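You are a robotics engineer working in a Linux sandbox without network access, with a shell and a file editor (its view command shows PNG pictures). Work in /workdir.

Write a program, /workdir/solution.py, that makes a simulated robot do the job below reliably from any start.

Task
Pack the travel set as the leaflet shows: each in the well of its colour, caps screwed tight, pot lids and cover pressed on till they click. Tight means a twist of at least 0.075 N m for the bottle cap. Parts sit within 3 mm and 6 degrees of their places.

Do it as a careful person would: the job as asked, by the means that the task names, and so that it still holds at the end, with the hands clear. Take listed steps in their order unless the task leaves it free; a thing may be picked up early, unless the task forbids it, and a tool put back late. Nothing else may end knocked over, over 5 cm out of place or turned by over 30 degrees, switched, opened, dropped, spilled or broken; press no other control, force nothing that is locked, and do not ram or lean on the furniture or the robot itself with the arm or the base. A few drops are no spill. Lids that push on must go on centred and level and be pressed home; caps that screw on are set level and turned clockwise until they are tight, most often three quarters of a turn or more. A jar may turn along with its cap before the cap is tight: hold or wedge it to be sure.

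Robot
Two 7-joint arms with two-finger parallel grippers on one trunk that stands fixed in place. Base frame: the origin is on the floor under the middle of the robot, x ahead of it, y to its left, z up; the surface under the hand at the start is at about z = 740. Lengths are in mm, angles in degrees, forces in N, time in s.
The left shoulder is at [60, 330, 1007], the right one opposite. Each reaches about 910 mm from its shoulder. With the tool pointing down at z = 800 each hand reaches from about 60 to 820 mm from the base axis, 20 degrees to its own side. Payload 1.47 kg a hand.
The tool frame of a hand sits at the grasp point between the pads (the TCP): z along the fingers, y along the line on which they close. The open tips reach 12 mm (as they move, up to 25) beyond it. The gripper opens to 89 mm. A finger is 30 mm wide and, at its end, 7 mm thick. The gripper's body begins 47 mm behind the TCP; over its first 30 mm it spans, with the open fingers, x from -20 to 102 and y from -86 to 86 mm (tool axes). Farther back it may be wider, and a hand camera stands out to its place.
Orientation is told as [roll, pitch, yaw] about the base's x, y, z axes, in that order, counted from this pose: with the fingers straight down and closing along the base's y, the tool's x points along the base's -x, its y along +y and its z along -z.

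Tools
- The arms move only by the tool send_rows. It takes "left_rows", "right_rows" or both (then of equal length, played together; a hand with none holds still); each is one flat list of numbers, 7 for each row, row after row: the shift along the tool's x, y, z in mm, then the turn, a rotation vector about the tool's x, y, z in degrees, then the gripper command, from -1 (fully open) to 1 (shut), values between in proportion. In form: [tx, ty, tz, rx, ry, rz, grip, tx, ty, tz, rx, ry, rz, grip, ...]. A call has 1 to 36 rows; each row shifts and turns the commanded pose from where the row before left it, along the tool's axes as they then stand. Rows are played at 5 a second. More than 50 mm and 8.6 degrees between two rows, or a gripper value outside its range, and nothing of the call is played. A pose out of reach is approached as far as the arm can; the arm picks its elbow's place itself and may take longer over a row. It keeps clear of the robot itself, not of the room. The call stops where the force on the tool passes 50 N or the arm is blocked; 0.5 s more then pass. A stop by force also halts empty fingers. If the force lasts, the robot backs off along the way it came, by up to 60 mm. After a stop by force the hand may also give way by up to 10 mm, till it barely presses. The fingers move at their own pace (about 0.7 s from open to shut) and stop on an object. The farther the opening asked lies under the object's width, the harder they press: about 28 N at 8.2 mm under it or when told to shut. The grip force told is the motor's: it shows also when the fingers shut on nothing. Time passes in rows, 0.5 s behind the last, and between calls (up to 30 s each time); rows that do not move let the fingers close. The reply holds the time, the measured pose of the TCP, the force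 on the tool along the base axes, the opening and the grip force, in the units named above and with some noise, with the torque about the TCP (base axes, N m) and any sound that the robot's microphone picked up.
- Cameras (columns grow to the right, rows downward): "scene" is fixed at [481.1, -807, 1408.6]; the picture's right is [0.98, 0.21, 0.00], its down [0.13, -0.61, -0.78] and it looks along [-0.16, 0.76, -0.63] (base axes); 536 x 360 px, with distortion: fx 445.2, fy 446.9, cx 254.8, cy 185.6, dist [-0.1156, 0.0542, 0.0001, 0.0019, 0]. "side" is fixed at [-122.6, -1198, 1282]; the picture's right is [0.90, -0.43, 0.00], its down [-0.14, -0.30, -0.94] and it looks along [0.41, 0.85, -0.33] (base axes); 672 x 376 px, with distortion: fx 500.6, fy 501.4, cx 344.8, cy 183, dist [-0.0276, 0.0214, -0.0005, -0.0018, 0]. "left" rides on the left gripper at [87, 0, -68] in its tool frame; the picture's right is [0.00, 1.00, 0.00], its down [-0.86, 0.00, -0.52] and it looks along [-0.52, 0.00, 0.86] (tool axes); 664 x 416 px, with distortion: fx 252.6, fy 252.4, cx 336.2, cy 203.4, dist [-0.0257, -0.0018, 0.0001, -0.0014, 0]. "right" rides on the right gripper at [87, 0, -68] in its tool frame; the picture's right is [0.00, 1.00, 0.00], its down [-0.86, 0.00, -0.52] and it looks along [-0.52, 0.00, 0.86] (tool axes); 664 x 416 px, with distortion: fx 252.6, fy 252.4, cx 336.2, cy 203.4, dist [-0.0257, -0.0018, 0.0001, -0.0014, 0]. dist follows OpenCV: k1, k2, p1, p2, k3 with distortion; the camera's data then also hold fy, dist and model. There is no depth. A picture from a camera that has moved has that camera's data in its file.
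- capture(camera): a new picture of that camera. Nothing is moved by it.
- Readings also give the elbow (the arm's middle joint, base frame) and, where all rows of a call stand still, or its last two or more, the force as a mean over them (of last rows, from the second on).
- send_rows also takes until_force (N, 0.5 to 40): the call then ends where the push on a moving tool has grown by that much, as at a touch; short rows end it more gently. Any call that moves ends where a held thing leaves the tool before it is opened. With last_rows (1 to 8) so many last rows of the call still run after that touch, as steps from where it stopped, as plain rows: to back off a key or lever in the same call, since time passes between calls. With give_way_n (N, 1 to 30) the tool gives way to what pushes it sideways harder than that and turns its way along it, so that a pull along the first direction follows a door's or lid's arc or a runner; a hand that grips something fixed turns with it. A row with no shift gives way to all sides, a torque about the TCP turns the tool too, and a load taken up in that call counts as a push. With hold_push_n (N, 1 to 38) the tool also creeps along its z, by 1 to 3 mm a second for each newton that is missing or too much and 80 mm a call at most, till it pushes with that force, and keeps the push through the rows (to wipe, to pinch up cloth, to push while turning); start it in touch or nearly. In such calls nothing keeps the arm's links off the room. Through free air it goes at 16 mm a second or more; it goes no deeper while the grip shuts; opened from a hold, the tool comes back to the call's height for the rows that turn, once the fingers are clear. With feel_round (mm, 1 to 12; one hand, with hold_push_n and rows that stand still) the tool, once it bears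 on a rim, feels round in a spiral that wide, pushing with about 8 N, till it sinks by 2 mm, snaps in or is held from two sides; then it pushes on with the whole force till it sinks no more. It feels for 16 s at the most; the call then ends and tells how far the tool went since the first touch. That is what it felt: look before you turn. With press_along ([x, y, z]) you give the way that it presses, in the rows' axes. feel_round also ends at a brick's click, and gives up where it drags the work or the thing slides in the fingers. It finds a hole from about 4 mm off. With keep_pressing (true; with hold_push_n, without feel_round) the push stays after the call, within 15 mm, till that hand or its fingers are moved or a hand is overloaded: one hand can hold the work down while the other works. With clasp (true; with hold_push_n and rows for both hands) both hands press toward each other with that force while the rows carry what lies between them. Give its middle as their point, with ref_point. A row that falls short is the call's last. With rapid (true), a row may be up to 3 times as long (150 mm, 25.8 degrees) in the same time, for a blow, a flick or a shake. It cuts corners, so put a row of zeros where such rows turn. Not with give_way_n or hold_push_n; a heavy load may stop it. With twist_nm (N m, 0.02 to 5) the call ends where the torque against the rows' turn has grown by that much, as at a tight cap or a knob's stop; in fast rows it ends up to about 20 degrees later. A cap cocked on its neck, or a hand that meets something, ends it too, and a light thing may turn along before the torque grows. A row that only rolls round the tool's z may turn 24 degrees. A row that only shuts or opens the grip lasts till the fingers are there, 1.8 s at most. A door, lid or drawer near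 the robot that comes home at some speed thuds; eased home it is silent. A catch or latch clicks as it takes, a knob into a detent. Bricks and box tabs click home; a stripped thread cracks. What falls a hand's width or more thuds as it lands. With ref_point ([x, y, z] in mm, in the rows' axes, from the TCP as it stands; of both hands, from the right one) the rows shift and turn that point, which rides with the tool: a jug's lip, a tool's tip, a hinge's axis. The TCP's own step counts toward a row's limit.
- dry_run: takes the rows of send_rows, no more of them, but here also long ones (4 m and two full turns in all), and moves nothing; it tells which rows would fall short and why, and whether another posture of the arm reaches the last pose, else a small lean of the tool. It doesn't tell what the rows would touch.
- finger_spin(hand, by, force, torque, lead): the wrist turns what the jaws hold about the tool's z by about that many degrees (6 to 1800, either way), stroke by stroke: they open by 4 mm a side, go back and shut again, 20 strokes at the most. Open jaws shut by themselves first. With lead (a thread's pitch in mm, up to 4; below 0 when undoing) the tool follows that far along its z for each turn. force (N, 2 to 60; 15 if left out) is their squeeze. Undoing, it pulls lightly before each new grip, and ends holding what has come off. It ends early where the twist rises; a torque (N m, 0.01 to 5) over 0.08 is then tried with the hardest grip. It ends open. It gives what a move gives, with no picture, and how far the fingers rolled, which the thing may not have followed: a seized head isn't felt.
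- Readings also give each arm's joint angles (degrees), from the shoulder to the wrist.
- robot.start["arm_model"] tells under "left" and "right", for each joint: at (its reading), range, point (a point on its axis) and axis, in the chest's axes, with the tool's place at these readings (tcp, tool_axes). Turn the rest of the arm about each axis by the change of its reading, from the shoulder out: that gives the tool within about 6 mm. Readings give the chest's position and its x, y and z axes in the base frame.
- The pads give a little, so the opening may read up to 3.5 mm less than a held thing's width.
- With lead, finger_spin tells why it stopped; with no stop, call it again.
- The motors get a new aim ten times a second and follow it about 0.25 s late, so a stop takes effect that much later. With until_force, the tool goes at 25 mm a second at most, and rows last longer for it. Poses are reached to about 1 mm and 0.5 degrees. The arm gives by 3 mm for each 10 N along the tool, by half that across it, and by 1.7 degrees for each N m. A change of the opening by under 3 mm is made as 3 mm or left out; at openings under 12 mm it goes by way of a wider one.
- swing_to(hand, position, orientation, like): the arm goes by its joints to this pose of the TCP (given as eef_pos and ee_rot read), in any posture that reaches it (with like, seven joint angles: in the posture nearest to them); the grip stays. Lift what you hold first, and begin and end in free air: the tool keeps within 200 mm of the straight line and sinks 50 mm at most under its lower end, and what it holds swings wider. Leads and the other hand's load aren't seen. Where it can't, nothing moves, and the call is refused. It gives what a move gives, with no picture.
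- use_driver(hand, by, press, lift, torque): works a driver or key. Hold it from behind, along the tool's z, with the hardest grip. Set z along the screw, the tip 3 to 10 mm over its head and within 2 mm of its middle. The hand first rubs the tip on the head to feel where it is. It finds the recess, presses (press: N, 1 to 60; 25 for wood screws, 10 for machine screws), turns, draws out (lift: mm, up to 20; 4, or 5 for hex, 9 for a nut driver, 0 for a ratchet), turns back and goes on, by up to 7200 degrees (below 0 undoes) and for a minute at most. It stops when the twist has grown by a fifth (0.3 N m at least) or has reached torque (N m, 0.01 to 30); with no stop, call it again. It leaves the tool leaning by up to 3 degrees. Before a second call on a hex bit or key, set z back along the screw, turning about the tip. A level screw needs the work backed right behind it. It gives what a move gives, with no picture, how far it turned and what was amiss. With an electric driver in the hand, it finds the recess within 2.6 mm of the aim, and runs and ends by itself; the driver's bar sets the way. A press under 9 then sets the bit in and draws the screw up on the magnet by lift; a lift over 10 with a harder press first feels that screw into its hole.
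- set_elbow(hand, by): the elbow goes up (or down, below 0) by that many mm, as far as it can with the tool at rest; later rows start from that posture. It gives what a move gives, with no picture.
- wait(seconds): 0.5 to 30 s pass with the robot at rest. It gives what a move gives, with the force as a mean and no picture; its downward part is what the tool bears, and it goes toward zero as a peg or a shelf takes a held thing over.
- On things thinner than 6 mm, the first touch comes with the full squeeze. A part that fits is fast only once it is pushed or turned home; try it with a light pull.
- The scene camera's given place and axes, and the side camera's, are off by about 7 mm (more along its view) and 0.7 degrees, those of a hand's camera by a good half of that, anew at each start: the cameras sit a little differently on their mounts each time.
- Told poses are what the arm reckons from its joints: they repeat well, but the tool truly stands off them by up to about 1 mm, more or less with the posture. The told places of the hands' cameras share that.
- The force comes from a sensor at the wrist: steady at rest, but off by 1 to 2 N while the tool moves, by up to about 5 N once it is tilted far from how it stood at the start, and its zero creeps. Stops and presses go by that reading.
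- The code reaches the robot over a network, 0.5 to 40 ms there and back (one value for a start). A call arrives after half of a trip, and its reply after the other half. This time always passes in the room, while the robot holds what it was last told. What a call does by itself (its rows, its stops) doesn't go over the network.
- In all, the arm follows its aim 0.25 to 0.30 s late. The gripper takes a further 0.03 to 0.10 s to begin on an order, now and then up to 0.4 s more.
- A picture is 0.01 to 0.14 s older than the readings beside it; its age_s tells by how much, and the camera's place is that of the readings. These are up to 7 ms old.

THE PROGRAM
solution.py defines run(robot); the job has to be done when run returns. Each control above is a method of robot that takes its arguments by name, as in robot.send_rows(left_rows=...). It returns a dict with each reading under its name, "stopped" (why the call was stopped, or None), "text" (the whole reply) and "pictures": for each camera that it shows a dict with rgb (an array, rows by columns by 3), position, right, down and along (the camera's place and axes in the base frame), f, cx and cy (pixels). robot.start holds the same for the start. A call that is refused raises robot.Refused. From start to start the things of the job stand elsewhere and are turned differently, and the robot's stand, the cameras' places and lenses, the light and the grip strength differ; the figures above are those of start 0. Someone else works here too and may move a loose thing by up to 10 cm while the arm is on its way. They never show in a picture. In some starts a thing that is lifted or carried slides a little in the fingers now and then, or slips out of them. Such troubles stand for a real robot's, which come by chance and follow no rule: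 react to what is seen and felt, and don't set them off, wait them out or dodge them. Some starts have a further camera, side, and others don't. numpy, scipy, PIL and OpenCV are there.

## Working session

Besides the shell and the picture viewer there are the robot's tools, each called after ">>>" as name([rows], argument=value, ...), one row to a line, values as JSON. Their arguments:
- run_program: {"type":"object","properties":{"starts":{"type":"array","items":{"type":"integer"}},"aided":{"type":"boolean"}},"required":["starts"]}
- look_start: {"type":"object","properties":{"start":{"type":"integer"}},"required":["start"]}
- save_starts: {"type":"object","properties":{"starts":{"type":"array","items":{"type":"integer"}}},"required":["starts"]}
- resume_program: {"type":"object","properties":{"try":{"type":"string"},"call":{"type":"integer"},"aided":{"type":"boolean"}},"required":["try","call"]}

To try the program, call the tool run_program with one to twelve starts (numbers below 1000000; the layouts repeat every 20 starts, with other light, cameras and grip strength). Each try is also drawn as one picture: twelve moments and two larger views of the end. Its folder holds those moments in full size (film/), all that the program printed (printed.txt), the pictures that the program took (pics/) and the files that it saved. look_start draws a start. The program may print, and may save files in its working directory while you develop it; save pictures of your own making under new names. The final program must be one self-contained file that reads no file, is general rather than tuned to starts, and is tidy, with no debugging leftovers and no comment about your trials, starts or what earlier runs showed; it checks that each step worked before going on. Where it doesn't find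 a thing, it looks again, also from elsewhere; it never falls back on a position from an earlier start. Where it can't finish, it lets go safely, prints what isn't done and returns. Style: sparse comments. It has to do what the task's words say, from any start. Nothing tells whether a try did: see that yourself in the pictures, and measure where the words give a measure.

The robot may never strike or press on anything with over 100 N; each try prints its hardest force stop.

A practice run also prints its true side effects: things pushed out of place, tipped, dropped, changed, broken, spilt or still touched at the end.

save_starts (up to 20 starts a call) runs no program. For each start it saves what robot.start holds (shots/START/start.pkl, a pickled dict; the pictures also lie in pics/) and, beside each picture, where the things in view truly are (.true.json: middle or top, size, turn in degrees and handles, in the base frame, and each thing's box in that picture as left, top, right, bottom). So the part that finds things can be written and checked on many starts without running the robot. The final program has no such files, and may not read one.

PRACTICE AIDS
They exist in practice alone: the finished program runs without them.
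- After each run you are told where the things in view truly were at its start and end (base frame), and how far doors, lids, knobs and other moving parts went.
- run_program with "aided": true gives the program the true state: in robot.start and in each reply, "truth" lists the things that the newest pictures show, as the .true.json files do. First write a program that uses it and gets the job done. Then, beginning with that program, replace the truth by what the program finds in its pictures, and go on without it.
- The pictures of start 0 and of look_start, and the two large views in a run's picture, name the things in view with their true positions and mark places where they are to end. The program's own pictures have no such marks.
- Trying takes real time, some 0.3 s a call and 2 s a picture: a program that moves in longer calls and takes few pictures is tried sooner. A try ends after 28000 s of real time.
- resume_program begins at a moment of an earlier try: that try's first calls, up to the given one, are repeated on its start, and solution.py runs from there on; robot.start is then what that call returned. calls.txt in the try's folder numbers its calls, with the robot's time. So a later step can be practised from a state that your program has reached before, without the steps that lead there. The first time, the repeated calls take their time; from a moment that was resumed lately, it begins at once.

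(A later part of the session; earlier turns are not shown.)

```bash
cd /workdir && cat src/b_vision.py
```

```text
# ---- shapes, each with its origin in the middle of its underside

def ring(radius, z, n=48):
    a = np.arange(n) * 2 * np.pi / n
    return np.c_[radius * np.cos(a), radius * np.sin(a), np.full(n, float(z))]


def drum(radius, low, high, edge=0.8):
    return np.vstack([ring(radius - edge, low), ring(radius, low + edge),
                      ring(radius, high - edge), ring(radius - edge, high)])


def box(xs, ys, zs):
    return np.array([[x, y, z] for x in xs for y in ys for z in zs], float)


def rounded_box(half_x, half_y, height, r):
    layers = []
    for a in np.radians([0, 30, 60, 90]):
        for z in (r - r * np.sin(a), height - r + r * np.sin(a)):
            points = ring(r * np.cos(a) + 0.01, z, 20)
            points[:, :2] += np.sign(points[:, :2].round(6)) * [half_x - r, half_y - r]
            layers.append(points)
    return np.vstack(layers)


@dataclass(eq=False)
class Shape:
    name: str
    pieces: list
    height: float
    width: float
    foil: float = 0.0

    @cached_property
    def skin(self):
        skins = list(self.pieces)
        for piece in self.pieces:
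            grid = box(*[np.linspace(a, b, int((b - a) / 4) + 2) for a, b in zip(piece.min(0), piece.max(0))])
            planes = ConvexHull(piece).equations
            depth = (grid @ planes[:, :3].T + planes[:, 3]).max(1)
            skins.append(grid[(depth < 0.1) & (depth > -2)])
        return np.vstack(skins)

    def middle(self, T):
        return apply(T, (0, 0, self.height / 2))

    def lowest(self, T):
        return apply(T, np.vstack(self.pieces))[:, 2].min()


BOTTLE = Shape("bottle", [rounded_box(15, 19, 56, 4), drum(8.75, 55, 68, 0.3)], 68, 38, 7.75)
POT = Shape("pot", [drum(18, 0, 27, 1.2), drum(15.5, 26, 35, 0.5)], 35, 36, 14.25)
CAP = Shape("cap", [drum(12.5, 0, 17)], 17, 25)
LID = Shape("lid", [drum(18, 0, 12)], 12, 36)
COVER = Shape("cover", [box((-115, 115), (-29, 29), (0, 81))], 81, 58)
CASE = Shape("case", [box((-115, 115), (-29, 29), (0, 24))], 24, 58)
BOARD = Shape("board", [box((-150, 150), (-145, 145), (0, 6))], 6, 290)
WELL_PITCH = 42.8
WELL_FLOOR = 6.0
HUES = {"pink": 10, "yellow": 78, "green": 165, "blue": -115, "purple": -60}


def stacked(base, top, height):
    pieces = base.pieces + [piece + (0, 0, height) for piece in top.pieces]
    return Shape(base.name, pieces, height + top.height, base.width)


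def case_edges():
    """Points on the edges of the case's white top, with their normals away from the white."""
    def rectangle(a, b):
        along, across = np.arange(2.5 - a, a - 2.4, 3), np.arange(2.5 - b, b - 2.4, 3)
        rows = [[t, s * b, 0, s] for s in (-1, 1) for t in along] + [[s * a, t, s, 0] for s in (-1, 1) for t in across]
        return np.array(rows, float)

    edges = [rectangle(111.9, 25.9)]
    for i in range(-2, 3):
        circle = ring(1, 0, 36)[:, :2]
        well = np.c_[circle * 18.55, circle] if i % 2 else rectangle(15.6, 19.65)
        edges.append(well * [1, 1, -1, -1] + [i * WELL_PITCH, 0, 0, 0])
    edges = np.vstack(edges)
    return np.c_[edges[:, :2], np.full(len(edges), 24.0)], np.c_[edges[:, 2:], np.zeros(len(edges))]


CASE_POINTS, CASE_NORMALS = case_edges()


def hand_pieces(opening):
    """Convex pieces that enclose the fingers and their links, in the tool frame."""
    half, tip = opening / 2, tip_length(opening)
    pieces = []
    for s in (-1, 1):
        pieces.append(np.vstack([box((-15, 15), (s * half, s * (half + 7)), (tip,)),
                                 box((-15, 15), (s * half, s * (half + 13)), (tip - 9, tip - 45))]))
        pieces.append(np.vstack([box((-18, 18), (s * half, s * (half + 22)), (tip - 38,)),
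                                 box((-18, 18), (s * 8, s * (half + 45)), (tip - 72,))]))
    return pieces


# ---- pictures

class Camera:
    def __init__(self):
        self.mount = np.eye(4)
        self.white = np.ones(3, np.float32)


def sample(image, uv):
    uv = np.asarray(uv, np.float32)
    if not uv.size:
        return np.zeros(uv.shape[:-1] + image.shape[2:], image.dtype)
    grid = uv.reshape(len(uv), -1, 2)
    values = cv2.remap(image, grid, None, cv2.INTER_LINEAR, borderMode=cv2.BORDER_CONSTANT)
    return values.reshape(uv.shape[:-1] + image.shape[2:])


def chroma(rgb):
    r, g, b = np.moveaxis(rgb, -1, 0)
    return (r - g) / 2 ** 0.5, (r + g - 2 * b) / 6 ** 0.5


class View:
    def __init__(self, picture, camera, hand, opening):
        self.camera, self.raw = camera, np.asarray(picture["rgb"])
        self.told = pose(picture["position"])
        axes = np.stack([picture["right"], picture["down"], picture["along"]], 1)
        self.told[:3, :3] = Rotation.from_matrix(axes).as_matrix()
        self.focal = np.array([picture["f"], picture.get("fy", picture["f"])])
        self.centre = np.array([picture["cx"], picture["cy"]])
        self.dist = picture.get("dist", np.zeros(5))
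        self.hand, self.cache = hand, {}
        self.free = np.zeros(self.raw.shape[:2], np.uint8)
        self.free[3:-32, 3:-3] = 1
        for piece in hand_pieces(opening):
            self.paint(self.free, apply(hand, piece), 0, 5)

    @property
    def eye(self):
        return (self.told @ self.camera.mount)[:3, 3]

    def project(self, points, mount=None):
        T = self.told @ (self.camera.mount if mount is None else mount)
        q = (points - T[:3, 3]) @ T[:3, :3]
        depth = np.maximum(q[..., 2], 1)
        x, y = q[..., 0] / depth, q[..., 1] / depth
        k1, k2, p1, p2, k3 = self.dist
        r = np.minimum(x * x + y * y, 4)
        gain = 1 + r * (k1 + r * (k2 + r * k3))
        return np.stack([x * gain + 2 * p1 * x * y + p2 * (r + 2 * x * x),
                         y * gain + p1 * (r + 2 * y * y) + 2 * p2 * x * y], -1) * self.focal + self.centre

    def pixels_per_mm(self, point):
        return self.focal[0] / max((point - self.eye) @ self.told[:3, 2], 30)

    def paint(self, image, points, value, margin):
        hull = cv2.convexHull(np.clip(self.project(points), -5000, 5000).round().astype(np.int32))
        cv2.fillConvexPoly(image, hull, value)
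        cv2.polylines(image, [hull], True, value, margin)

    def clear_of(self, things, point=None):
        """Where the picture is hidden neither by the hand nor by those things that stand before a point."""
        free = self.free.copy()
        for shape, T in things:
            if point is None or norm(T[:2, 3] - self.eye[:2]) < norm(point[:2] - self.eye[:2]) or T[2, 3] > point[2]:
                for piece in shape.pieces:
                    self.paint(free, apply(T, piece), 0, 6)
        return free

    def layer(self, name):
        key = (name, *self.camera.white)
        if key not in self.cache:
            self.cache[key] = self.make_layer(name).astype(np.float32)
        return self.cache[key]

    def make_layer(self, name):
        rgb = self.raw / self.camera.white
        if name == "white":
            return rgb.min(2)
        if name == "light":
            return rgb.mean(2) + 8
        if name == "dark":
            return -np.minimum(self.layer("light"), 100)
        if name == "tint":
            return np.clip(rgb[..., 1] - rgb[..., 0] - 0.02 * self.layer("light"), -2, 12)
        if name == "glass":
            return 4 * self.layer("tint") + np.minimum(self.layer("light"), 75)
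        a, b = chroma(rgb)
        if name == "vivid":
            return np.hypot(a, b) / self.layer("light")
        c, s = np.cos(np.radians(HUES[name])), np.sin(np.radians(HUES[name]))
        return np.maximum(a * c + b * s - abs(b * c - a * s), 0)

    def share(self, colour):
        return np.clip((self.layer(colour) / self.layer("light") - 0.12) / 0.1, 0, 1)

    def outline(self, points, spacing=2.5):
        """Points along the outline of a convex piece, and the outward normals in the picture."""
        uv = self.project(points)
        order = cv2.convexHull(uv.astype(np.float32), returnPoints=False)[:, 0]
        order = np.r_[order, order[0]]
        run = np.r_[0, np.cumsum(norm(np.diff(uv[order], axis=0), axis=1))]
        stations = np.linspace(0, run[-1], int(np.clip(run[-1] / spacing, 16, 220)), endpoint=False)

        def at(s):
            return np.stack([np.interp(s % (run[-1] + 1e-9), run, points[order, i]) for i in range(3)], 1)

        tangent = unit(self.project(at(stations + 1)) - self.project(at(stations - 1)))
        return at(stations), np.c_[tangent[:, 1], -tangent[:, 0]], uv[order]

    def falling_edges(self, layer, uv, normals, reach, width=1):
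        """How far along each normal the layer falls most steeply, and by how much."""
        steps = np.arange(-reach - 1, reach + 1.01, 0.5)
        line = uv[:, None] + normals[:, None] * steps[None, :, None]
        side = np.c_[-normals[:, 1], normals[:, 0]][:, None]
        profile = np.mean([sample(self.layer(layer), line + side * k) for k in range(-width, width + 1)], 0)
        if width > 1:
            profile = cv2.GaussianBlur(profile, (int(reach) | 1, 1), 0)
        fall = profile[:, :-2] - profile[:, 2:]
        near = fall * (1 - 0.4 * (steps[1:-1] / reach) ** 2)
        k, i = np.clip(np.argmax(near, 1), 1, fall.shape[1] - 2), np.arange(len(uv))
        a, b, c = fall[i, k - 1], fall[i, k], fall[i, k + 1]
        return steps[k + 1] + 0.5 * np.clip((a - c) / np.minimum(2 * (a - 2 * b + c), -1e-6), -1, 1), b


@dataclass
class Edges:
    """Edges found in one view for points of a shape, out of all the points that should have shown."""
    view: View
    points: np.ndarray
    normals: np.ndarray
    found: np.ndarray
    expected: int

    def errors(self, T, mount=None):
        return np.sum(self.view.project(apply(T, self.points), mount) * self.normals, 1) - self.found


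def gather(view, T, world, normals, layer, reach, free, least, width=1, keep=None):
    uv = view.project(world)
    shown = sample(free, uv) > 0
    if keep is not None:
        shown &= keep(uv, normals)
    world, uv, normals = world[shown], uv[shown], normals[shown]
    offset, fall = view.falling_edges(layer, uv, normals, reach, width) if len(uv) else (np.zeros(0), np.zeros(0))
    good = (fall > least) & (abs(offset) < reach)
    good &= sample(free, uv + normals * offset[:, None]) > 0
    return Edges(view, apply(inv(T), world[good]), normals[good],
                 (np.sum(uv * normals, 1) + offset)[good], len(uv))


def top_edges(view, T, reach, free):
    world = apply(T, CASE_POINTS)
    uv = view.project(world)
    tangent = unit(view.project(world + np.cross(CASE_NORMALS, UP) @ T[:3, :3].T * 0.1) - uv)
    normals = np.c_[-tangent[:, 1], tangent[:, 0]]
    normals *= np.sign(np.sum((view.project(world + CASE_NORMALS @ T[:3, :3].T * 0.1) - uv) * normals, 1))[:, None]
    return [gather(view, T, world, normals, "white", reach, free, 8)]


def part_edges(view, shape, colour, T, reach, free, sunk=0):
    outlines = [view.outline(apply(T, piece)) for piece in shape.pieces]
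    share = view.share(colour)

    def not_behind_another(uv, normals):
        inside = uv - normals * 2
        return (sample(view.layer("vivid"), inside) < 0.25) | (sample(share, inside) > 0.3)

    sets = []
    for i, (world, normals, _) in enumerate(outlines):
        keep = np.ones(len(world), bool)
        for _, _, hull in outlines[:i] + outlines[i + 1:]:
            hull = hull.astype(np.float32)
            keep &= [cv2.pointPolygonTest(hull, tuple(p), True) < -1.5 for p in view.project(world)]
        heights = apply(inv(T), world)[:, 2]
        keep &= (heights > sunk - 1) & (heights < shape.height + (-2 if shape.foil else 1))
        sets.append(gather(view, T, world[keep], normals[keep], colour, reach, free, 2.0, keep=not_behind_another))
    lid = apply(T, (0, 0, shape.height))
    if shape.foil and unit(view.eye - lid) @ T[:3, 2] > 0.3:
        world, normals, _ = view.outline(apply(T, ring(shape.foil, shape.height)))
        sets.append(gather(view, T, world, normals, "white", reach, free, 8))
    return sets


def cover_edges(view, T, reach, free):
    world, normals, _ = view.outline(apply(T, COVER.pieces[0]), 4)
    inside = (view.project(world) - view.centre) / view.focal

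    def on_plain_ground(uv, normals):
        return sum(sample(view.layer("vivid"), uv + normals * k) > 0.25 for k in (-4, 0, 4)) == 0

    near = norm(inside, axis=1) < 1.6
    return [gather(view, T, world[near], normals[near], "glass" if reach < 7 else "tint", reach, free,
                   1.5 if reach < 7 else 0.2, 5, on_plain_ground)]


def board_edges(view, T, reach, free):
    world, normals, _ = view.outline(apply(T, BOARD.pieces[0]), 4)
    return [gather(view, T, world, normals, "dark", reach, free, 6)]


@dataclass
class Fit:
    T: np.ndarray
    score: float
    count: int

    @property
    def good(self):
        return self.score > 0.6 and self.count >= 25


def fit(shape, colour, views, T, sigmas, reaches=(6, 3, 2), others=(), axes=None, riders=(), sunk=0):
    """Moves a shape till its edges lie on those in the views.

    The sigmas say how far it may shift along and turn about the axes (of the base, if none are given);
    the reaches are those of the search for edges in each round, in mm. Riders are parts that stand in
    the case; sunk is how much of a part is hidden in its well.
    """
    middle = shape.middle(T)
    frame = pose(middle) if axes is None else np.block([[axes[:3, :3], middle[:, None]], [np.zeros(3), 1]])
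    local = inv(frame) @ T
    views = [v for v in views if (middle - v.eye) @ v.told[:3, 2] > 40]
    carried = [(s, T @ R) for s, _, R in riders]
    masks = [v.clear_of([*others, *carried], None if shape is CASE else middle) for v in views]
    rider_masks = {v: [v.clear_of([*others, *carried[:i], *carried[i + 1:]], s.middle(R))
                       for i, (s, R) in enumerate(carried)] for v in views}

    def placed(x):
        return frame @ pose(x[:3], x[3:]) @ local

    x, errors, expected = np.zeros(6), np.zeros(0), 0
    for reach in reaches:
        sets = []
        for view, free in zip(views, masks):
            pixels = float(np.clip(np.round(reach * view.pixels_per_mm(middle)), 2, 24))
            if shape is CASE:
                sets += top_edges(view, placed(x), pixels, free)
                for (rider, hue, R), mask in zip(riders, rider_masks[view]):
                    for edges in part_edges(view, rider, hue, placed(x) @ R, pixels, mask, 22):
                        edges.points = apply(R, edges.points)
                        sets.append(edges)
            elif shape is BOARD:
                sets += board_edges(view, placed(x), pixels, free)
            elif shape is COVER:
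                sets += cover_edges(view, placed(x), pixels + 1, free)
            else:
                sets += part_edges(view, shape, colour, placed(x), pixels, free, sunk)
        expected = sum(s.expected for s in sets)
        sets = [s for s in sets if len(s.found)]
        if sum(len(s.found) for s in sets) < 8:
            return Fit(T, 0.0, 0)
        x, errors = solve(lambda y: np.concatenate([s.errors(placed(y)) for s in sets]),
                          sigmas, max(reach / 2, 1.0), x=x)
    count = int(np.sum(abs(errors) < 1.3))
    return Fit(placed(x), count / expected, count)


def calibrate(camera, views, case):
    """Finds how the camera really sits on its mount, from views of the case. Gives the case's pose."""
    x = np.zeros(12)

    def unpack(y):
        return case @ pose(y[:3], y[3:6]), pose(y[6:9], y[9:])

    for reach in (10, 6, 3, 2):
        T, camera.mount = unpack(x)
        sets = [s for v in views for s in top_edges(v, T, reach, v.free)]
        x, errors = solve(lambda y: np.concatenate([s.errors(*unpack(y)) for s in sets]),
                          [10, 10, 0.1, 0.02, 0.02, 5, 5, 5, 8, 1, 1, 1], reach / 3, 4, x)
    T, camera.mount = unpack(x)
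    count = int(np.sum(abs(errors) < 1))
    return Fit(T, count / max(sum(s.expected for s in sets), 1), count)


def balance(camera, views, case):
    """Takes the case's top for white."""
    spots = apply(case, [[x, y, 24] for x in np.arange(-105, 106, 5) for y in (-23, 23)])
    values = []
    for view in views:
        uv = view.project(spots)
        values.append(sample(view.raw, uv)[sample(view.free, uv) > 0])
    values = np.vstack(values).astype(float)
    values = values[(values.max(1) < 250) & (values.min(1) > 0.7 * np.median(values))]
    if len(values) > 20:
        level = values.mean(1, keepdims=True)
        camera.white = (np.median(values / level, 0) * np.median(level) / 180).astype(np.float32)


def well_colours(views, case):
    colours = []
    for i in range(-2, 3):
        spots = apply(case, box(i * WELL_PITCH + np.arange(-9, 10, 3), np.arange(-9, 10, 3), (WELL_FLOOR,)))
        colours.append(max(HUES, key=lambda c: sum(sample(v.share(c) * v.free, v.project(spots)).sum() for v in views)))
    return colours


# ---- searching the table

GRID_STEP = 3.0
GRID = np.stack(np.meshgrid(np.arange(170, 720, GRID_STEP), np.arange(-520, 460, GRID_STEP), indexing="ij"), -1)


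def plan_view(views, image_of, heights):
    """For each spot of the table, the mean of what the views show at those heights over it."""
    total, seen = np.zeros(GRID.shape[:2], np.float32), np.zeros(GRID.shape[:2], np.float32)
    for view in views:
        image = (image_of(view) * view.free).astype(np.float32)
        for z in heights:
            uv = view.project(np.dstack([GRID, np.full(GRID.shape[:2], z)]))
            total += sample(image, uv)
            seen += sample(view.free.astype(np.float32), uv)
    return total / np.maximum(seen, 0.5), seen / len(heights)


def stamp(paint, yaw, half):
    """A template in the grid's scale; paint gives its value from the coordinates along and across."""
    a = np.arange(-half, half + 1, GRID_STEP)
    x, y = np.meshgrid(a, a, indexing="ij")
    c, s = np.cos(np.radians(yaw)), np.sin(np.radians(yaw))
    return paint(x * c + y * s, y * c - x * s).astype(np.float32)


def best_stamp(image, paint, half=135, yaws=range(-180, 0, 4)):
    best = (-np.inf, None, None)
    for yaw in yaws:
        response = cv2.filter2D(image, -1, stamp(paint, yaw, half), borderType=cv2.BORDER_CONSTANT)
        i = np.unravel_index(np.argmax(response), response.shape)
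        if response[i] > best[0]:
            best = (response[i], GRID[i], yaw)
    return best[1:]


def find_case(views, others=()):
    def paint(u, v):
        top = (abs(u) < 112) & (abs(v) < 26)
        wells = top & (abs(wrap(u, WELL_PITCH)) < 16) & (abs(v) < 18)
        around = (abs(u) < 124) & (abs(v) < 38) & ~top
        return (top & ~wells) / np.sum(top & ~wells) - 0.5 * wells / wells.sum() - 0.5 * around / around.sum()

    image, _ = plan_view(views, lambda v: v.layer("white") / np.percentile(v.layer("white"), 90), (FLOOR + 24,))
    place, yaw = best_stamp(image, paint)
    return fit(CASE, None, views, standing((*place, FLOOR), yaw), [10, 10, 0.05, 0.01, 0.01, 5], (8, 5, 3, 2), others)


def find_board(views):
    def paint(u, v):
        out = np.maximum(abs(u) - 150, abs(v) - 145)
        return np.where(abs(out) < 12, np.sign(out), 0)

    image, _ = plan_view(views, lambda v: np.clip(v.layer("light"), 60, 95) - 78, (FLOOR,))
    place, yaw = best_stamp(image, paint, 240, range(-135, -45, 3))
    return fit(BOARD, None, views, standing((*place, TABLE), yaw), [10, 10, 0.05, 0.01, 0.01, 5], (10, 6, 3))


def lying(shape, place, heading):
    """A shape on its side, its top pointing toward the heading."""
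    return (pose(place, (0, 0, heading + 90)) @ pose((0, 0, shape.width / 2), (90, 0, 0))
            @ pose((0, 0, -shape.height / 2)))


def find_cover(views, others=()):
    def paint(u, v):
        inside = (abs(u) < 115) & (abs(v) < 35)
        around = (abs(u) < 135) & (abs(v) < 65) & ~inside
        return inside / inside.sum() - 0.7 * around / around.sum()

    def glassy(view):
        return np.clip(view.layer("tint") / view.layer("light") * 20, -0.5, 1.5) * (view.layer("vivid") < 0.25)

    maps = [cv2.resize((glassy(v) - 0.6) * v.free * (v.layer("vivid") < 0.25), None, fx=0.25, fy=0.25,
                       interpolation=cv2.INTER_AREA).astype(np.float32) for v in views]

    def overlap(T):
        total = 0.0
        for view, image in zip(views, maps):
            mask = np.zeros(image.shape, np.uint8)
            corners = np.clip(view.project(apply(T, COVER.pieces[0])), -4000, 4000) * 4 - 6
            cv2.fillConvexPoly(mask, cv2.convexHull(corners.astype(np.int32)), 1, shift=4)
            total += float(np.sum(image * mask)) / view.pixels_per_mm(T[:3, 3]) ** 2
        return total

    def climb(T):
        for size in (16, 8, 4):
            for _ in range(8):
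                moves = [np.eye(4)] + [pose(d[:3] * size, (0, 0, d[3] * size / 3))
                                       for d in np.vstack([np.eye(4), -np.eye(4)]) if not d[2]]
                about = pose(COVER.middle(T))
                best = max((about @ move @ inv(about) @ T for move in moves), key=overlap)
                if np.allclose(best, T):
                    break
                T = best
        return T

    place, yaw = best_stamp(plan_view(views, glassy, (FLOOR + 8, FLOOR + 50))[0], paint)
    guesses = [standing((*place, FLOOR), yaw), lying(COVER, (*place, FLOOR), yaw + 90)]
    fits = [fit(COVER, None, views, climb(T), [15, 15, 0.5, 0.1, 0.1, 8], (12, 8, 5, 3), others) for T in guesses]
    return max(fits, key=lambda f: f.score)


def closed_end_first(views, T):
    """Turns the cover's pose over if its top is the open end: through that one sees a wall less."""
    def tint(view, *faces):
        mask = (view.free > 0) & (view.layer("vivid") < 0.25)
        for face, wanted in faces:
            painted = np.zeros(mask.shape, np.uint8)
            view.paint(painted, apply(T, face), 1, 1)
            mask &= (painted > 0) == wanted
        return max(np.median(view.layer("tint")[mask]), 0.5) if mask.sum() > 200 else np.nan

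    rim, top = (box((-105, 105), (-24, 24), (z,)) for z in (0, 81))
    walls = [(box((-105, 105), (y,), (5, 76)), True) for y in (-29, 29)]
    votes = []
    for view in views:
        top_is_far = (view.eye - COVER.middle(T)) @ T[:3, 2] < 0
        far, near = (top, rim) if top_is_far else (rim, top)
        ratio = tint(view, (far, True), (near, False)) / tint(view, *walls)
        votes.append(np.log(ratio / 1.05) * (1 if top_is_far else -1))
    return T if np.nansum(votes) >= 0 else T @ pose((0, 0, COVER.height), (180, 0, 0))


def part_spots(views, colour, shape, taken):
    """The likeliest places of a part, away from the things that are known."""
    heights = TABLE + 3 + np.array([0.3, 0.7]) * (56 if shape is BOTTLE else shape.height)
    mean, seen = plan_view(views, lambda v: v.share(colour), heights)
    n = int(shape.width / GRID_STEP) | 1
    inner = cv2.blur(mean, (n - 2, n - 2))
    score = (inner - cv2.blur(mean, (2 * n + 3, 2 * n + 3))) * (seen >= min(len(views), 2) - 0.2)
    for other, T in taken:
        local = abs(apply(inv(T), np.dstack([GRID, np.full(score.shape, T[2, 3])])))
        half = other.pieces[0].max(0) + 4
        score[(local[..., 0] < half[0]) & (local[..., 1] < half[1])] = 0
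    spots = []
    while len(spots) < 3 and score.max() > 0.12:
        i = np.unravel_index(np.argmax(score), score.shape)
        spots.append(GRID[i])
        score[norm(GRID - GRID[i], axis=2) < 25] = 0
    return spots


LOOSE = [8, 8, 2, 25, 25, 30]


def settle(shape, colour, views, T, others=()):
    """Fits a part that may lean, as on the board's edge."""
    best = fit(shape, colour, views, T, LOOSE, (5, 4, 3, 2), others)
    if 0.3 < best.score < 0.85 and shape is not BOTTLE:
        about = pose(shape.middle(best.T))
        leaning = [about @ pose(turn=turn) @ inv(about) @ best.T for turn in ring(18, 0, 4)]
        best = max([best] + [fit(shape, colour, views, L, LOOSE, (5, 4, 3, 2), others) for L in leaning],
                   key=lambda f: f.score)
    return best


def find_part(views, shape, colour, taken):
    best = Fit(np.eye(4), 0.0, 0)
    for spot in part_spots(views, colour, shape, taken):
        guesses = [standing((*spot, TABLE + 3), yaw) for yaw in ((0, 45, 90, 135) if shape is BOTTLE else (0,))]
        rough = max((fit(shape, colour, views, T, [8, 8, 2, 0.3, 0.3, 30], (7, 5, 3)) for T in guesses),
                    key=lambda f: f.score)
        best = max(best, settle(shape, colour, views, rough.T), key=lambda f: f.score)
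        if best.score > 0.75:
            break
    return best
```

```bash
cd /workdir && cat dev.py lg.sh build.py off.py; ls runs | tail -20; ls runs/015_start2
```

```text
import sys as _sys, time as _time
_L=open('log.txt','w'); _N=[0,0.0]
def _log(*a): print(f"[{_N[0]} {_N[1]:.0f}s]",*a,file=_L,flush=True)
def _d(sh,T): return f"{sh.middle(T).round(1)} y{yaw_of(T):.1f} t{leaning(T):.1f}"
_fit=fit
def fit(shape,colour,views,T,*a,**k):
    f=_fit(shape,colour,views,T,*a,**k); who=_sys._getframe(1).f_code.co_name
    if who in ('<listcomp>','<genexpr>'): who=_sys._getframe(2).f_code.co_name
    if who not in ('find_part','settle','find_cover'):
        ax=k.get('axes'); d=shape.middle(f.T)-shape.middle(T); r=turn_of(f.T@inv(T))
        if ax is not None: d=d@ax[:3,:3]; r=r@ax[:3,:3]
        _log('   fit',who,colour or '',shape.name,len(views),_d(shape,f.T),'d',d.round(1),r.round(1),f"s{f.score:.2f} n{f.count}")
    return f
def _wrap(cls,name,post):
    o=getattr(cls,name)
    def w(self,*a,**k):
        r=o(self,*a,**k); post(self,r,*a); return r
    setattr(cls,name,w)
_wrap(Arm,'feel',lambda s,r,*a:_log('   feel',_sys._getframe(2).f_code.co_name,s.side,s.at[:3,3].round(1),f"left {r:.1f}",'off',apply(inv(a[0]),s.at[:3,3])[:2].round(1),s.force))
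_wrap(Arm,'take',lambda s,r,*a:_log('   take',s.part,s.side,f"w{s.width} yaw {yaw_of(s.at@FLIP):.0f} j7 {s.wrist}",s.part.shape.middle(s.in_hand).round(1)))
_wrap(Job,'find_loose',lambda s,r,*a:[_log('   found',p,None if p.T is None else _d(p.shape,p.T)) for p in s.parts+[s.cover] if p.stage==0])
_ti=Trouble.__init__
def _t(self,*a): _log('TROUBLE',*a); _ti(self,*a)
Trouble.__init__=_t
_pack=Job.pack
def _p(self,part): _log('PACK',part); return _pack(self,part)
Job.pack=_p
import pickle as _pk
_look=Arm.look; _JOB=[]; _ji=Job.__init__
def _j(self,r): _JOB.append(self); _ji(self,r)
Job.__init__=_j
_LK=open('looks.pkl','wb')
def _lk(self):
    v=_look(self); J=_JOB[0]
    _pk.dump(dict(call=_N[0],side=self.side,told=v.told,hand=self.at,width=self.width,mount=self.camera.mount,white=self.camera.white,case=J.case,board=J.board,
      parts=[(p.shape.name,p.colour,p.well,p.T,p.stage) for p in J.parts+[J.cover]],held=str(self.part),in_hand=self.in_hand,seen=getattr(self,'seen_in_hand',None),who=_sys._getframe(1).f_code.co_name),_LK); _LK.flush()
    return v
Arm.look=_lk
class _Proxy:
    def __init__(s,r): s.r=r; s.start=r.start; s.Refused=r.Refused; s.f=open('calls_full.txt','w')
    def __getattr__(s,n):
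        def call(**k):
            o=getattr(s.r,n)(**k); _N[0]+=1; _N[1]=o.get('clock',_N[1])
            side='left' if 'left_rows' in k or k.get('camera')=='left' else 'right'
            fr=_sys._getframe(1); names=[]
            while fr and len(names)<4: names.append(fr.f_code.co_name); fr=fr.f_back
            heard=[l for l in o['text'].splitlines() if l.startswith('heard')]
            if n=='dry_run':
                line=o['text'][:200]
                if 'short' in line: _log('   dry',side,names[2],line[line.find('('):])
            elif n=='capture': line=''
            else: line=f"{o[side+'_eef_pos']} {o[side+'_ee_rot']} F{o[side+'_contact_force']} M{o[side+'_moment']} w{o[side+'_grip_width']} f{o[side+'_finger_force']} j{o[side+'_joint angles']} {o['stopped'] or ''} {heard or ''}"
            print(_N[0],n,side,'<'.join(names[1:]),line,file=s.f,flush=True)
            if heard: _log('   ',heard,names[1:])
            if o['stopped'] and 'until_force' not in k: _log('   stop',names[1:],o['stopped'][:150],o[side+'_moment'])
            return o
        return call
_run=run
def run(robot):
    _run(_Proxy(robot)); _log('END')
#!/bin/bash
# lg.sh run [pattern]
grep -E "${2:-TROUBLE|END|dry|stop}" runs/$1/log.txt | sed 's/  */ /g; s/\[ /[/g; s/ \]/]/g' | cut -c1-${3:-150}
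import glob,sys
src=''.join(open(f).read() for f in sorted(glob.glob('src/[a-y]_*.py')))
open('lib.py','w').write(src)
if len(sys.argv)>1:
    open('solution.py','w').write(src+''.join('\n\n'+open(f).read() for f in sys.argv[1:] if f!='final'))
import glob,json,time,os,re
from lib import *
from load import loadpic
from mont import mont
from truth import truth
_c=np.eye(4); _c[:3,3]=[87,0,-68]; _r=np.array([0,1,0.]); _a=unit(np.array([-.515,0,.857])); _c[:3,:3]=np.stack([_r,np.cross(_a,_r),_a],1)
def mkview(f,cams,opening=88.8):
    p=loadpic(f); side='left' if 'left' in os.path.basename(f) else 'right'
    T=np.eye(4); T[:3]=np.stack([p['right'],p['down'],p['along'],p['position']],1)
    v=View(p,cams[side],T@inv(_c),opening); v.name=os.path.basename(f)[:-4]; v.side=side; return v
def views(run,cams): return [mkview(f,cams) for f in sorted(glob.glob(f'runs/{run}/pics/*_left.png')+glob.glob(f'runs/{run}/pics/*_right.png'))]
def draw(v,items,sc=1,gain=1.3,free=False):
    im=np.clip(v.raw[:,:,::-1]*gain,0,255).astype(np.uint8)
    if free: im[v.free==0]=im[v.free==0]//2+np.uint8([60,0,0])
    im=cv2.resize(im,None,fx=sc,fy=sc,interpolation=cv2.INTER_CUBIC)
    for sh,T in items:
        if sh is CASE: P=[apply(T,CASE_POINTS)]
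        else: P=[v.outline(apply(T,p))[0] for p in sh.pieces]+([apply(T,ring(sh.foil,sh.height,24))] if sh.foil else [])
        for u in v.project(np.vstack(P)):
            if abs(u).max()<3000: cv2.circle(im,tuple(((u+.5)*sc-.5).round().astype(int)),0 if sc<2 else 1,(0,0,255),-1)
    return im
def desc(sh,T):
    return f"{apply(T,(0,0,sh.height/2)).round(1)} yaw {yaw_of(T):.1f} tilt {between(T[:3,2],UP):.1f}"
005_start0
006_start0
007_start0
008_start0
009_start0
010_start12
011_start0
011_start2
012_start10
012_start13
012_start17
012_start5
012_start8
012_start9
013_start0
014_start0
015_start13
015_start17
015_start2
015_start5
calls.txt
calls_full.txt
film
film.png
log.txt
looks.pkl
pics
printed.txt
solution.py
```

```bash
cd /workdir && ./lg.sh 015_start2 | head -150
```

```text
[168 248s] stop ['screw', 'pack', '_p'] stopped in row 6 (right hand): the torque grew by the amount asked; the commanded pose is now the measured one
[242 367s] stop ['screw', 'pack', '_p'] stopped in row 6 (right hand): the torque grew by the amount asked; the commanded pose is now the measured one
[293 437s] stop ['screw', 'pack', '_p'] stopped in row 22 (left hand): the torque grew by the amount asked; the commanded pose is now the measured one
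[306 458s] stop ['screw', 'pack', '_p'] stopped in row 3 (left hand): the torque grew by the amount asked; the commanded pose is now the measured one 
[318 474s] stop ['screw', 'pack', '_p'] stopped in row 8 (left hand): the torque grew by the amount asked; the commanded pose is now the measured one 
[331 496s] stop ['screw', 'pack', '_p'] stopped in row 16 (left hand): the torque grew by the amount asked; the commanded pose is now the measured one
[348 527s] stop ['screw', 'pack', '_p'] stopped in row 18 (left hand): the torque grew by the amount asked; the commanded pose is now the measured one
[360 546s] stop ['screw', 'pack', '_p'] stopped in row 3 (left hand): the torque grew by the amount asked; the commanded pose is now the measured one 
[385 576s] TROUBLE the fingers met something at the yellow pot
[418 618s] TROUBLE the fingers met something at the yellow pot
[457 671s] TROUBLE the fingers met something at the yellow pot
[481 697s] TROUBLE gave up on the yellow pot
[483 705s] END
```

```bash
cd /workdir && ./lg.sh 015_start2 "." 170 | sed -n '1,200p' | awk -F'[][ ]' '$2>=255 && $2<=390'; sed -n '376,386p' runs/015_start2/calls_full.txt | cut -c1-330
```

```text
[259 388s] fit measure_case case 1 [400.3 38.8 758.] y-91.2 t0.0 d [-0.8 1.5 -0.] [-0. 0. -0.7] s0.82 n320
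[259 388s] fit measure_case case 1 [400.3 38.8 758.] y-91.2 t0.0 d [-0.8 1.5 -0.] [-0. 0. -0.7] s0.84 n329
[259 388s] fit confirm blue cap 1 [400.3 38.8 816.7] y-91.2 t1.3 d [0. 0.1 -0.1] [-1.3 0.3 0.1] s1.00 n21
[259 388s] PACK green cap
[263 394s] fit recheck green cap 1 [285.1 248.1 749.3] y3.4 t0.2 d [-0. 0.4 -0.1] [0. 0. -0.2] s1.00 n43
[263 394s] fit recheck green cap 19 [284.8 248.2 748.8] y11.7 t2.3 d [-0.2 0.1 -0.5] [1.2 2. 8.4] s0.99 n362
[268 401s] feel pick left [284.9 247.9 771.5] left 1.3 off [0.1 0.2] [0.2 1. -0.1]
[269 402s] take green cap left w24.8 yaw 162 j7 53.7 [0.1 0. 22.6]
[270 402s] fit learn_hold green cap 1 [283.7 248.1 746.6] y161.9 t2.3 d [-1. 0.1 2.2] [-0. 0. -0.] s0.95 n37
[274 408s] fit measure_case case 1 [400.8 38.1 758.] y-91.2 t0.0 d [0.5 -0.6 -0.] [0. 0. 0.1] s0.85 n190
[274 408s] fit measure_case case 1 [400.9 37.9 758.] y-91.2 t0.0 d [0.5 -0.8 -0.] [0. 0. 0.1] s0.88 n197
[274 408s] fit check_hold green cap 1 [398.5 -44.1 850.8] y88.6 t0.4 d [-1.7 -0. 1.4] [0. -0. 0.] s1.00 n40
[274 408s] fit check_hold green cap 1 [398.6 -43.9 850.5] y88.6 t2.3 d [-1.9 -0.1 1.7] [0. -2. 0.] s1.00 n41
[274 408s] fit check_hold green cap 1 [398.6 -43.9 850.5] y88.6 t2.2 d [-7.9 -0.1 1.7] [0. -1.8 0.] s1.00 n41
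[274 408s] fit check_hold green cap 1 [398.6 -43.8 850.4] y88.6 t2.1 d [4. -0.1 1.8] [0. -1.8 0.] s1.00 n41
[274 408s] fit check_hold green cap 1 [398.6 -43.8 850.4] y88.6 t1.6 d [-2. -0.1 -4.3] [0. -1.3 0.] s1.00 n41
[274 408s] fit check_hold green cap 1 [398.6 -43.9 850.5] y88.6 t1.6 d [-1.9 -0.1 7.7] [0. -1.2 0.] s1.00 n41
[274 408s] fit base_offset green bottle 1 [399.5 -47.6 786.] y-91.2 t0.0 d [0.4 0. -0.] [-0. 0. -0.] s0.91 n72
[280 414s] feel put_in left [399.5 -48.4 846.] left -0.5 off [0. -0.1] [-0.1 0.6 2.]
[283 416s] fit measure_case case 1 [401.5 36.4 758.] y-90.9 t0.0 d [0.7 -1.5 -0.] [0. 0. 0.2] s0.86 n259
[283 416s] fit measure_case case 1 [401.5 36.2 758.] y-90.9 t0.0 d [0.7 -1.7 -0.] [0. 0. 0.3] s0.87 n258
[283 416s] fit confirm green cap 1 [400.6 -48.4 821.3] y-90.9 t1.8 d [0.4 1. -1.1] [1.7 0.5 0.] s0.62 n39
[285 421s] fit measure_case case 1 [402.4 37.3 758.] y-90.5 t0.0 d [0.9 1. -0.] [0. 0. 0.4] s0.76 n210
[285 421s] fit measure_case case 1 [402.4 37.4 758.] y-90.4 t0.0 d [0.9 1.2 -0.] [0. 0. 0.5] s0.73 n202
[290 427s] feel screw left [401.7 -48.3 845.7] left 0.8 off [0.1 0.] [0. 0.7 -0.5]
[293 437s] stop ['screw', 'pack', '_p'] stopped in row 22 (left hand): the torque grew by the amount asked; the commanded pose is now the measured one [-0.16, 0.02, 0.01]
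[306 458s] stop ['screw', 'pack', '_p'] stopped in row 3 (left hand): the torque grew by the amount asked; the commanded pose is now the measured one [-0.11, 0.05, 0.01]
[318 474s] stop ['screw', 'pack', '_p'] stopped in row 8 (left hand): the torque grew by the amount asked; the commanded pose is now the measured one [-0.09, -0.01, 0.01]
[331 496s] stop ['screw', 'pack', '_p'] stopped in row 16 (left hand): the torque grew by the amount asked; the commanded pose is now the measured one [-0.09, -0.01, 0.01
[348 527s] stop ['screw', 'pack', '_p'] stopped in row 18 (left hand): the torque grew by the amount asked; the commanded pose is now the measured one [-0.14, 0.09, 0.02]
[360 546s] stop ['screw', 'pack', '_p'] stopped in row 3 (left hand): the torque grew by the amount asked; the commanded pose is now the measured one [-0.11, 0.06, -0.03]
[377 566s] fit measure_case case 1 [404.3 36.5 758.] y-91.1 t0.0 d [1.9 -0.8 -0.] [0. 0. -0.5] s0.84 n278
[377 566s] fit measure_case case 1 [404.3 36.5 758.] y-91.1 t0.0 d [1.9 -0.7 -0.] [0. 0. -0.5] s0.84 n278
[377 566s] fit confirm green cap 1 [402.8 -49. 816.7] y-91.0 t0.2 d [0.1 0.1 -0.] [-0.2 0.1 0.] s1.00 n26
[377 566s] PACK yellow pot
[380 569s] fit recheck yellow pot 1 [234.1 232.1 758.9] y-11.1 t1.8 d [-0. -1.1 -0.] [-0.1 -0.3 -0.9] s0.99 n87
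[380 569s] fit recheck yellow pot 19 [234.5 232.1 759.3] y-11.7 t0.3 d [0.4 -0. 0.4] [-0.8 -1.4 -0.6] s0.98 n552
[385 576s] feel pick left [235. 232.3 797.] left 15.9 off [0.4 -0.4] [0.1 0.5 -0.4]
[385 576s] TROUBLE the fingers met something at the yellow pot
376 send_rows left move<rise<screw [402.6, -49.1, 871.2] [0.0, 0.7, -141.3] F[0.0, 0.6, -0.4] M[-0.12, 0.0, 0.01] w34.3 f0.1 j[3.2, 20.7, 48.5, 115.1, -20.3, 52.7, 101.2]  
377 capture left _lk<confirm<pack 
378 dry_run left choose<pick<pack every row is in reach
379 send_rows left move<travel<pick [234.3, 232.6, 870.2] [0.4, 0.2, 154.9] F[-0.1, 0.5, -0.3] M[-0.08, -0.03, 0.0] w88.7 f0.0 j[11.4, -58.6, 20.3, 174.4, 19.7, 63.8, -11.8]  
380 capture left _lk<pick<pack 
381 send_rows left feel<w<pick [234.5, 232.0, 815.5] [0.3, -0.3, 153.5] F[0.0, 0.2, -0.2] M[-0.06, 0.01, 0.01] w50.0 f0.0 j[13.7, -47.3, 23.6, 179.7, 23.8, 47.9, -12.8]  
382 send_rows left feel<w<pick [234.8, 231.8, 811.0] [0.3, -0.2, 153.5] F[-0.1, 0.7, -0.1] M[-0.12, 0.0, 0.02] w50.0 f0.0 j[13.8, -46.0, 23.8, 179.9, 24.2, 46.4, -12.9]  
383 send_rows left feel<w<pick [234.1, 231.2, 808.1] [0.3, -0.2, 153.5] F[-0.2, 0.7, -0.2] M[-0.12, -0.02, 0.0] w50.0 f0.1 j[14.1, -45.2, 24.1, 180.2, 24.5, 45.3, -12.7]  
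384 send_rows left feel<w<pick [235.0, 231.8, 805.3] [0.3, -0.2, 153.5] F[0.1, 0.5, -0.2] M[-0.08, 0.02, 0.01] w50.0 f0.1 j[14.0, -44.0, 24.2, 180.3, 24.7, 44.1, -12.9]  
385 send_rows left feel<w<pick [235.0, 232.3, 797.0] [0.3, -0.2, 153.5] F[0.1, 0.5, -0.4] M[-0.09, 0.01, 0.01] w50.0 f0.2 j[14.1, -41.3, 24.5, 180.9, 25.3, 40.8, -13.2]  
386 send_rows left grip<let_go<work [234.8, 232.1, 797.0] [0.3, -0.2, 153.5] F[-0.1, 0.4, -0.3] M[-0.06, -0.02, 0.01] w60.0 f0.1 j[14.2, -41.4, 24.6, 180.9, 25.4, 40.9, -13.1]  
```

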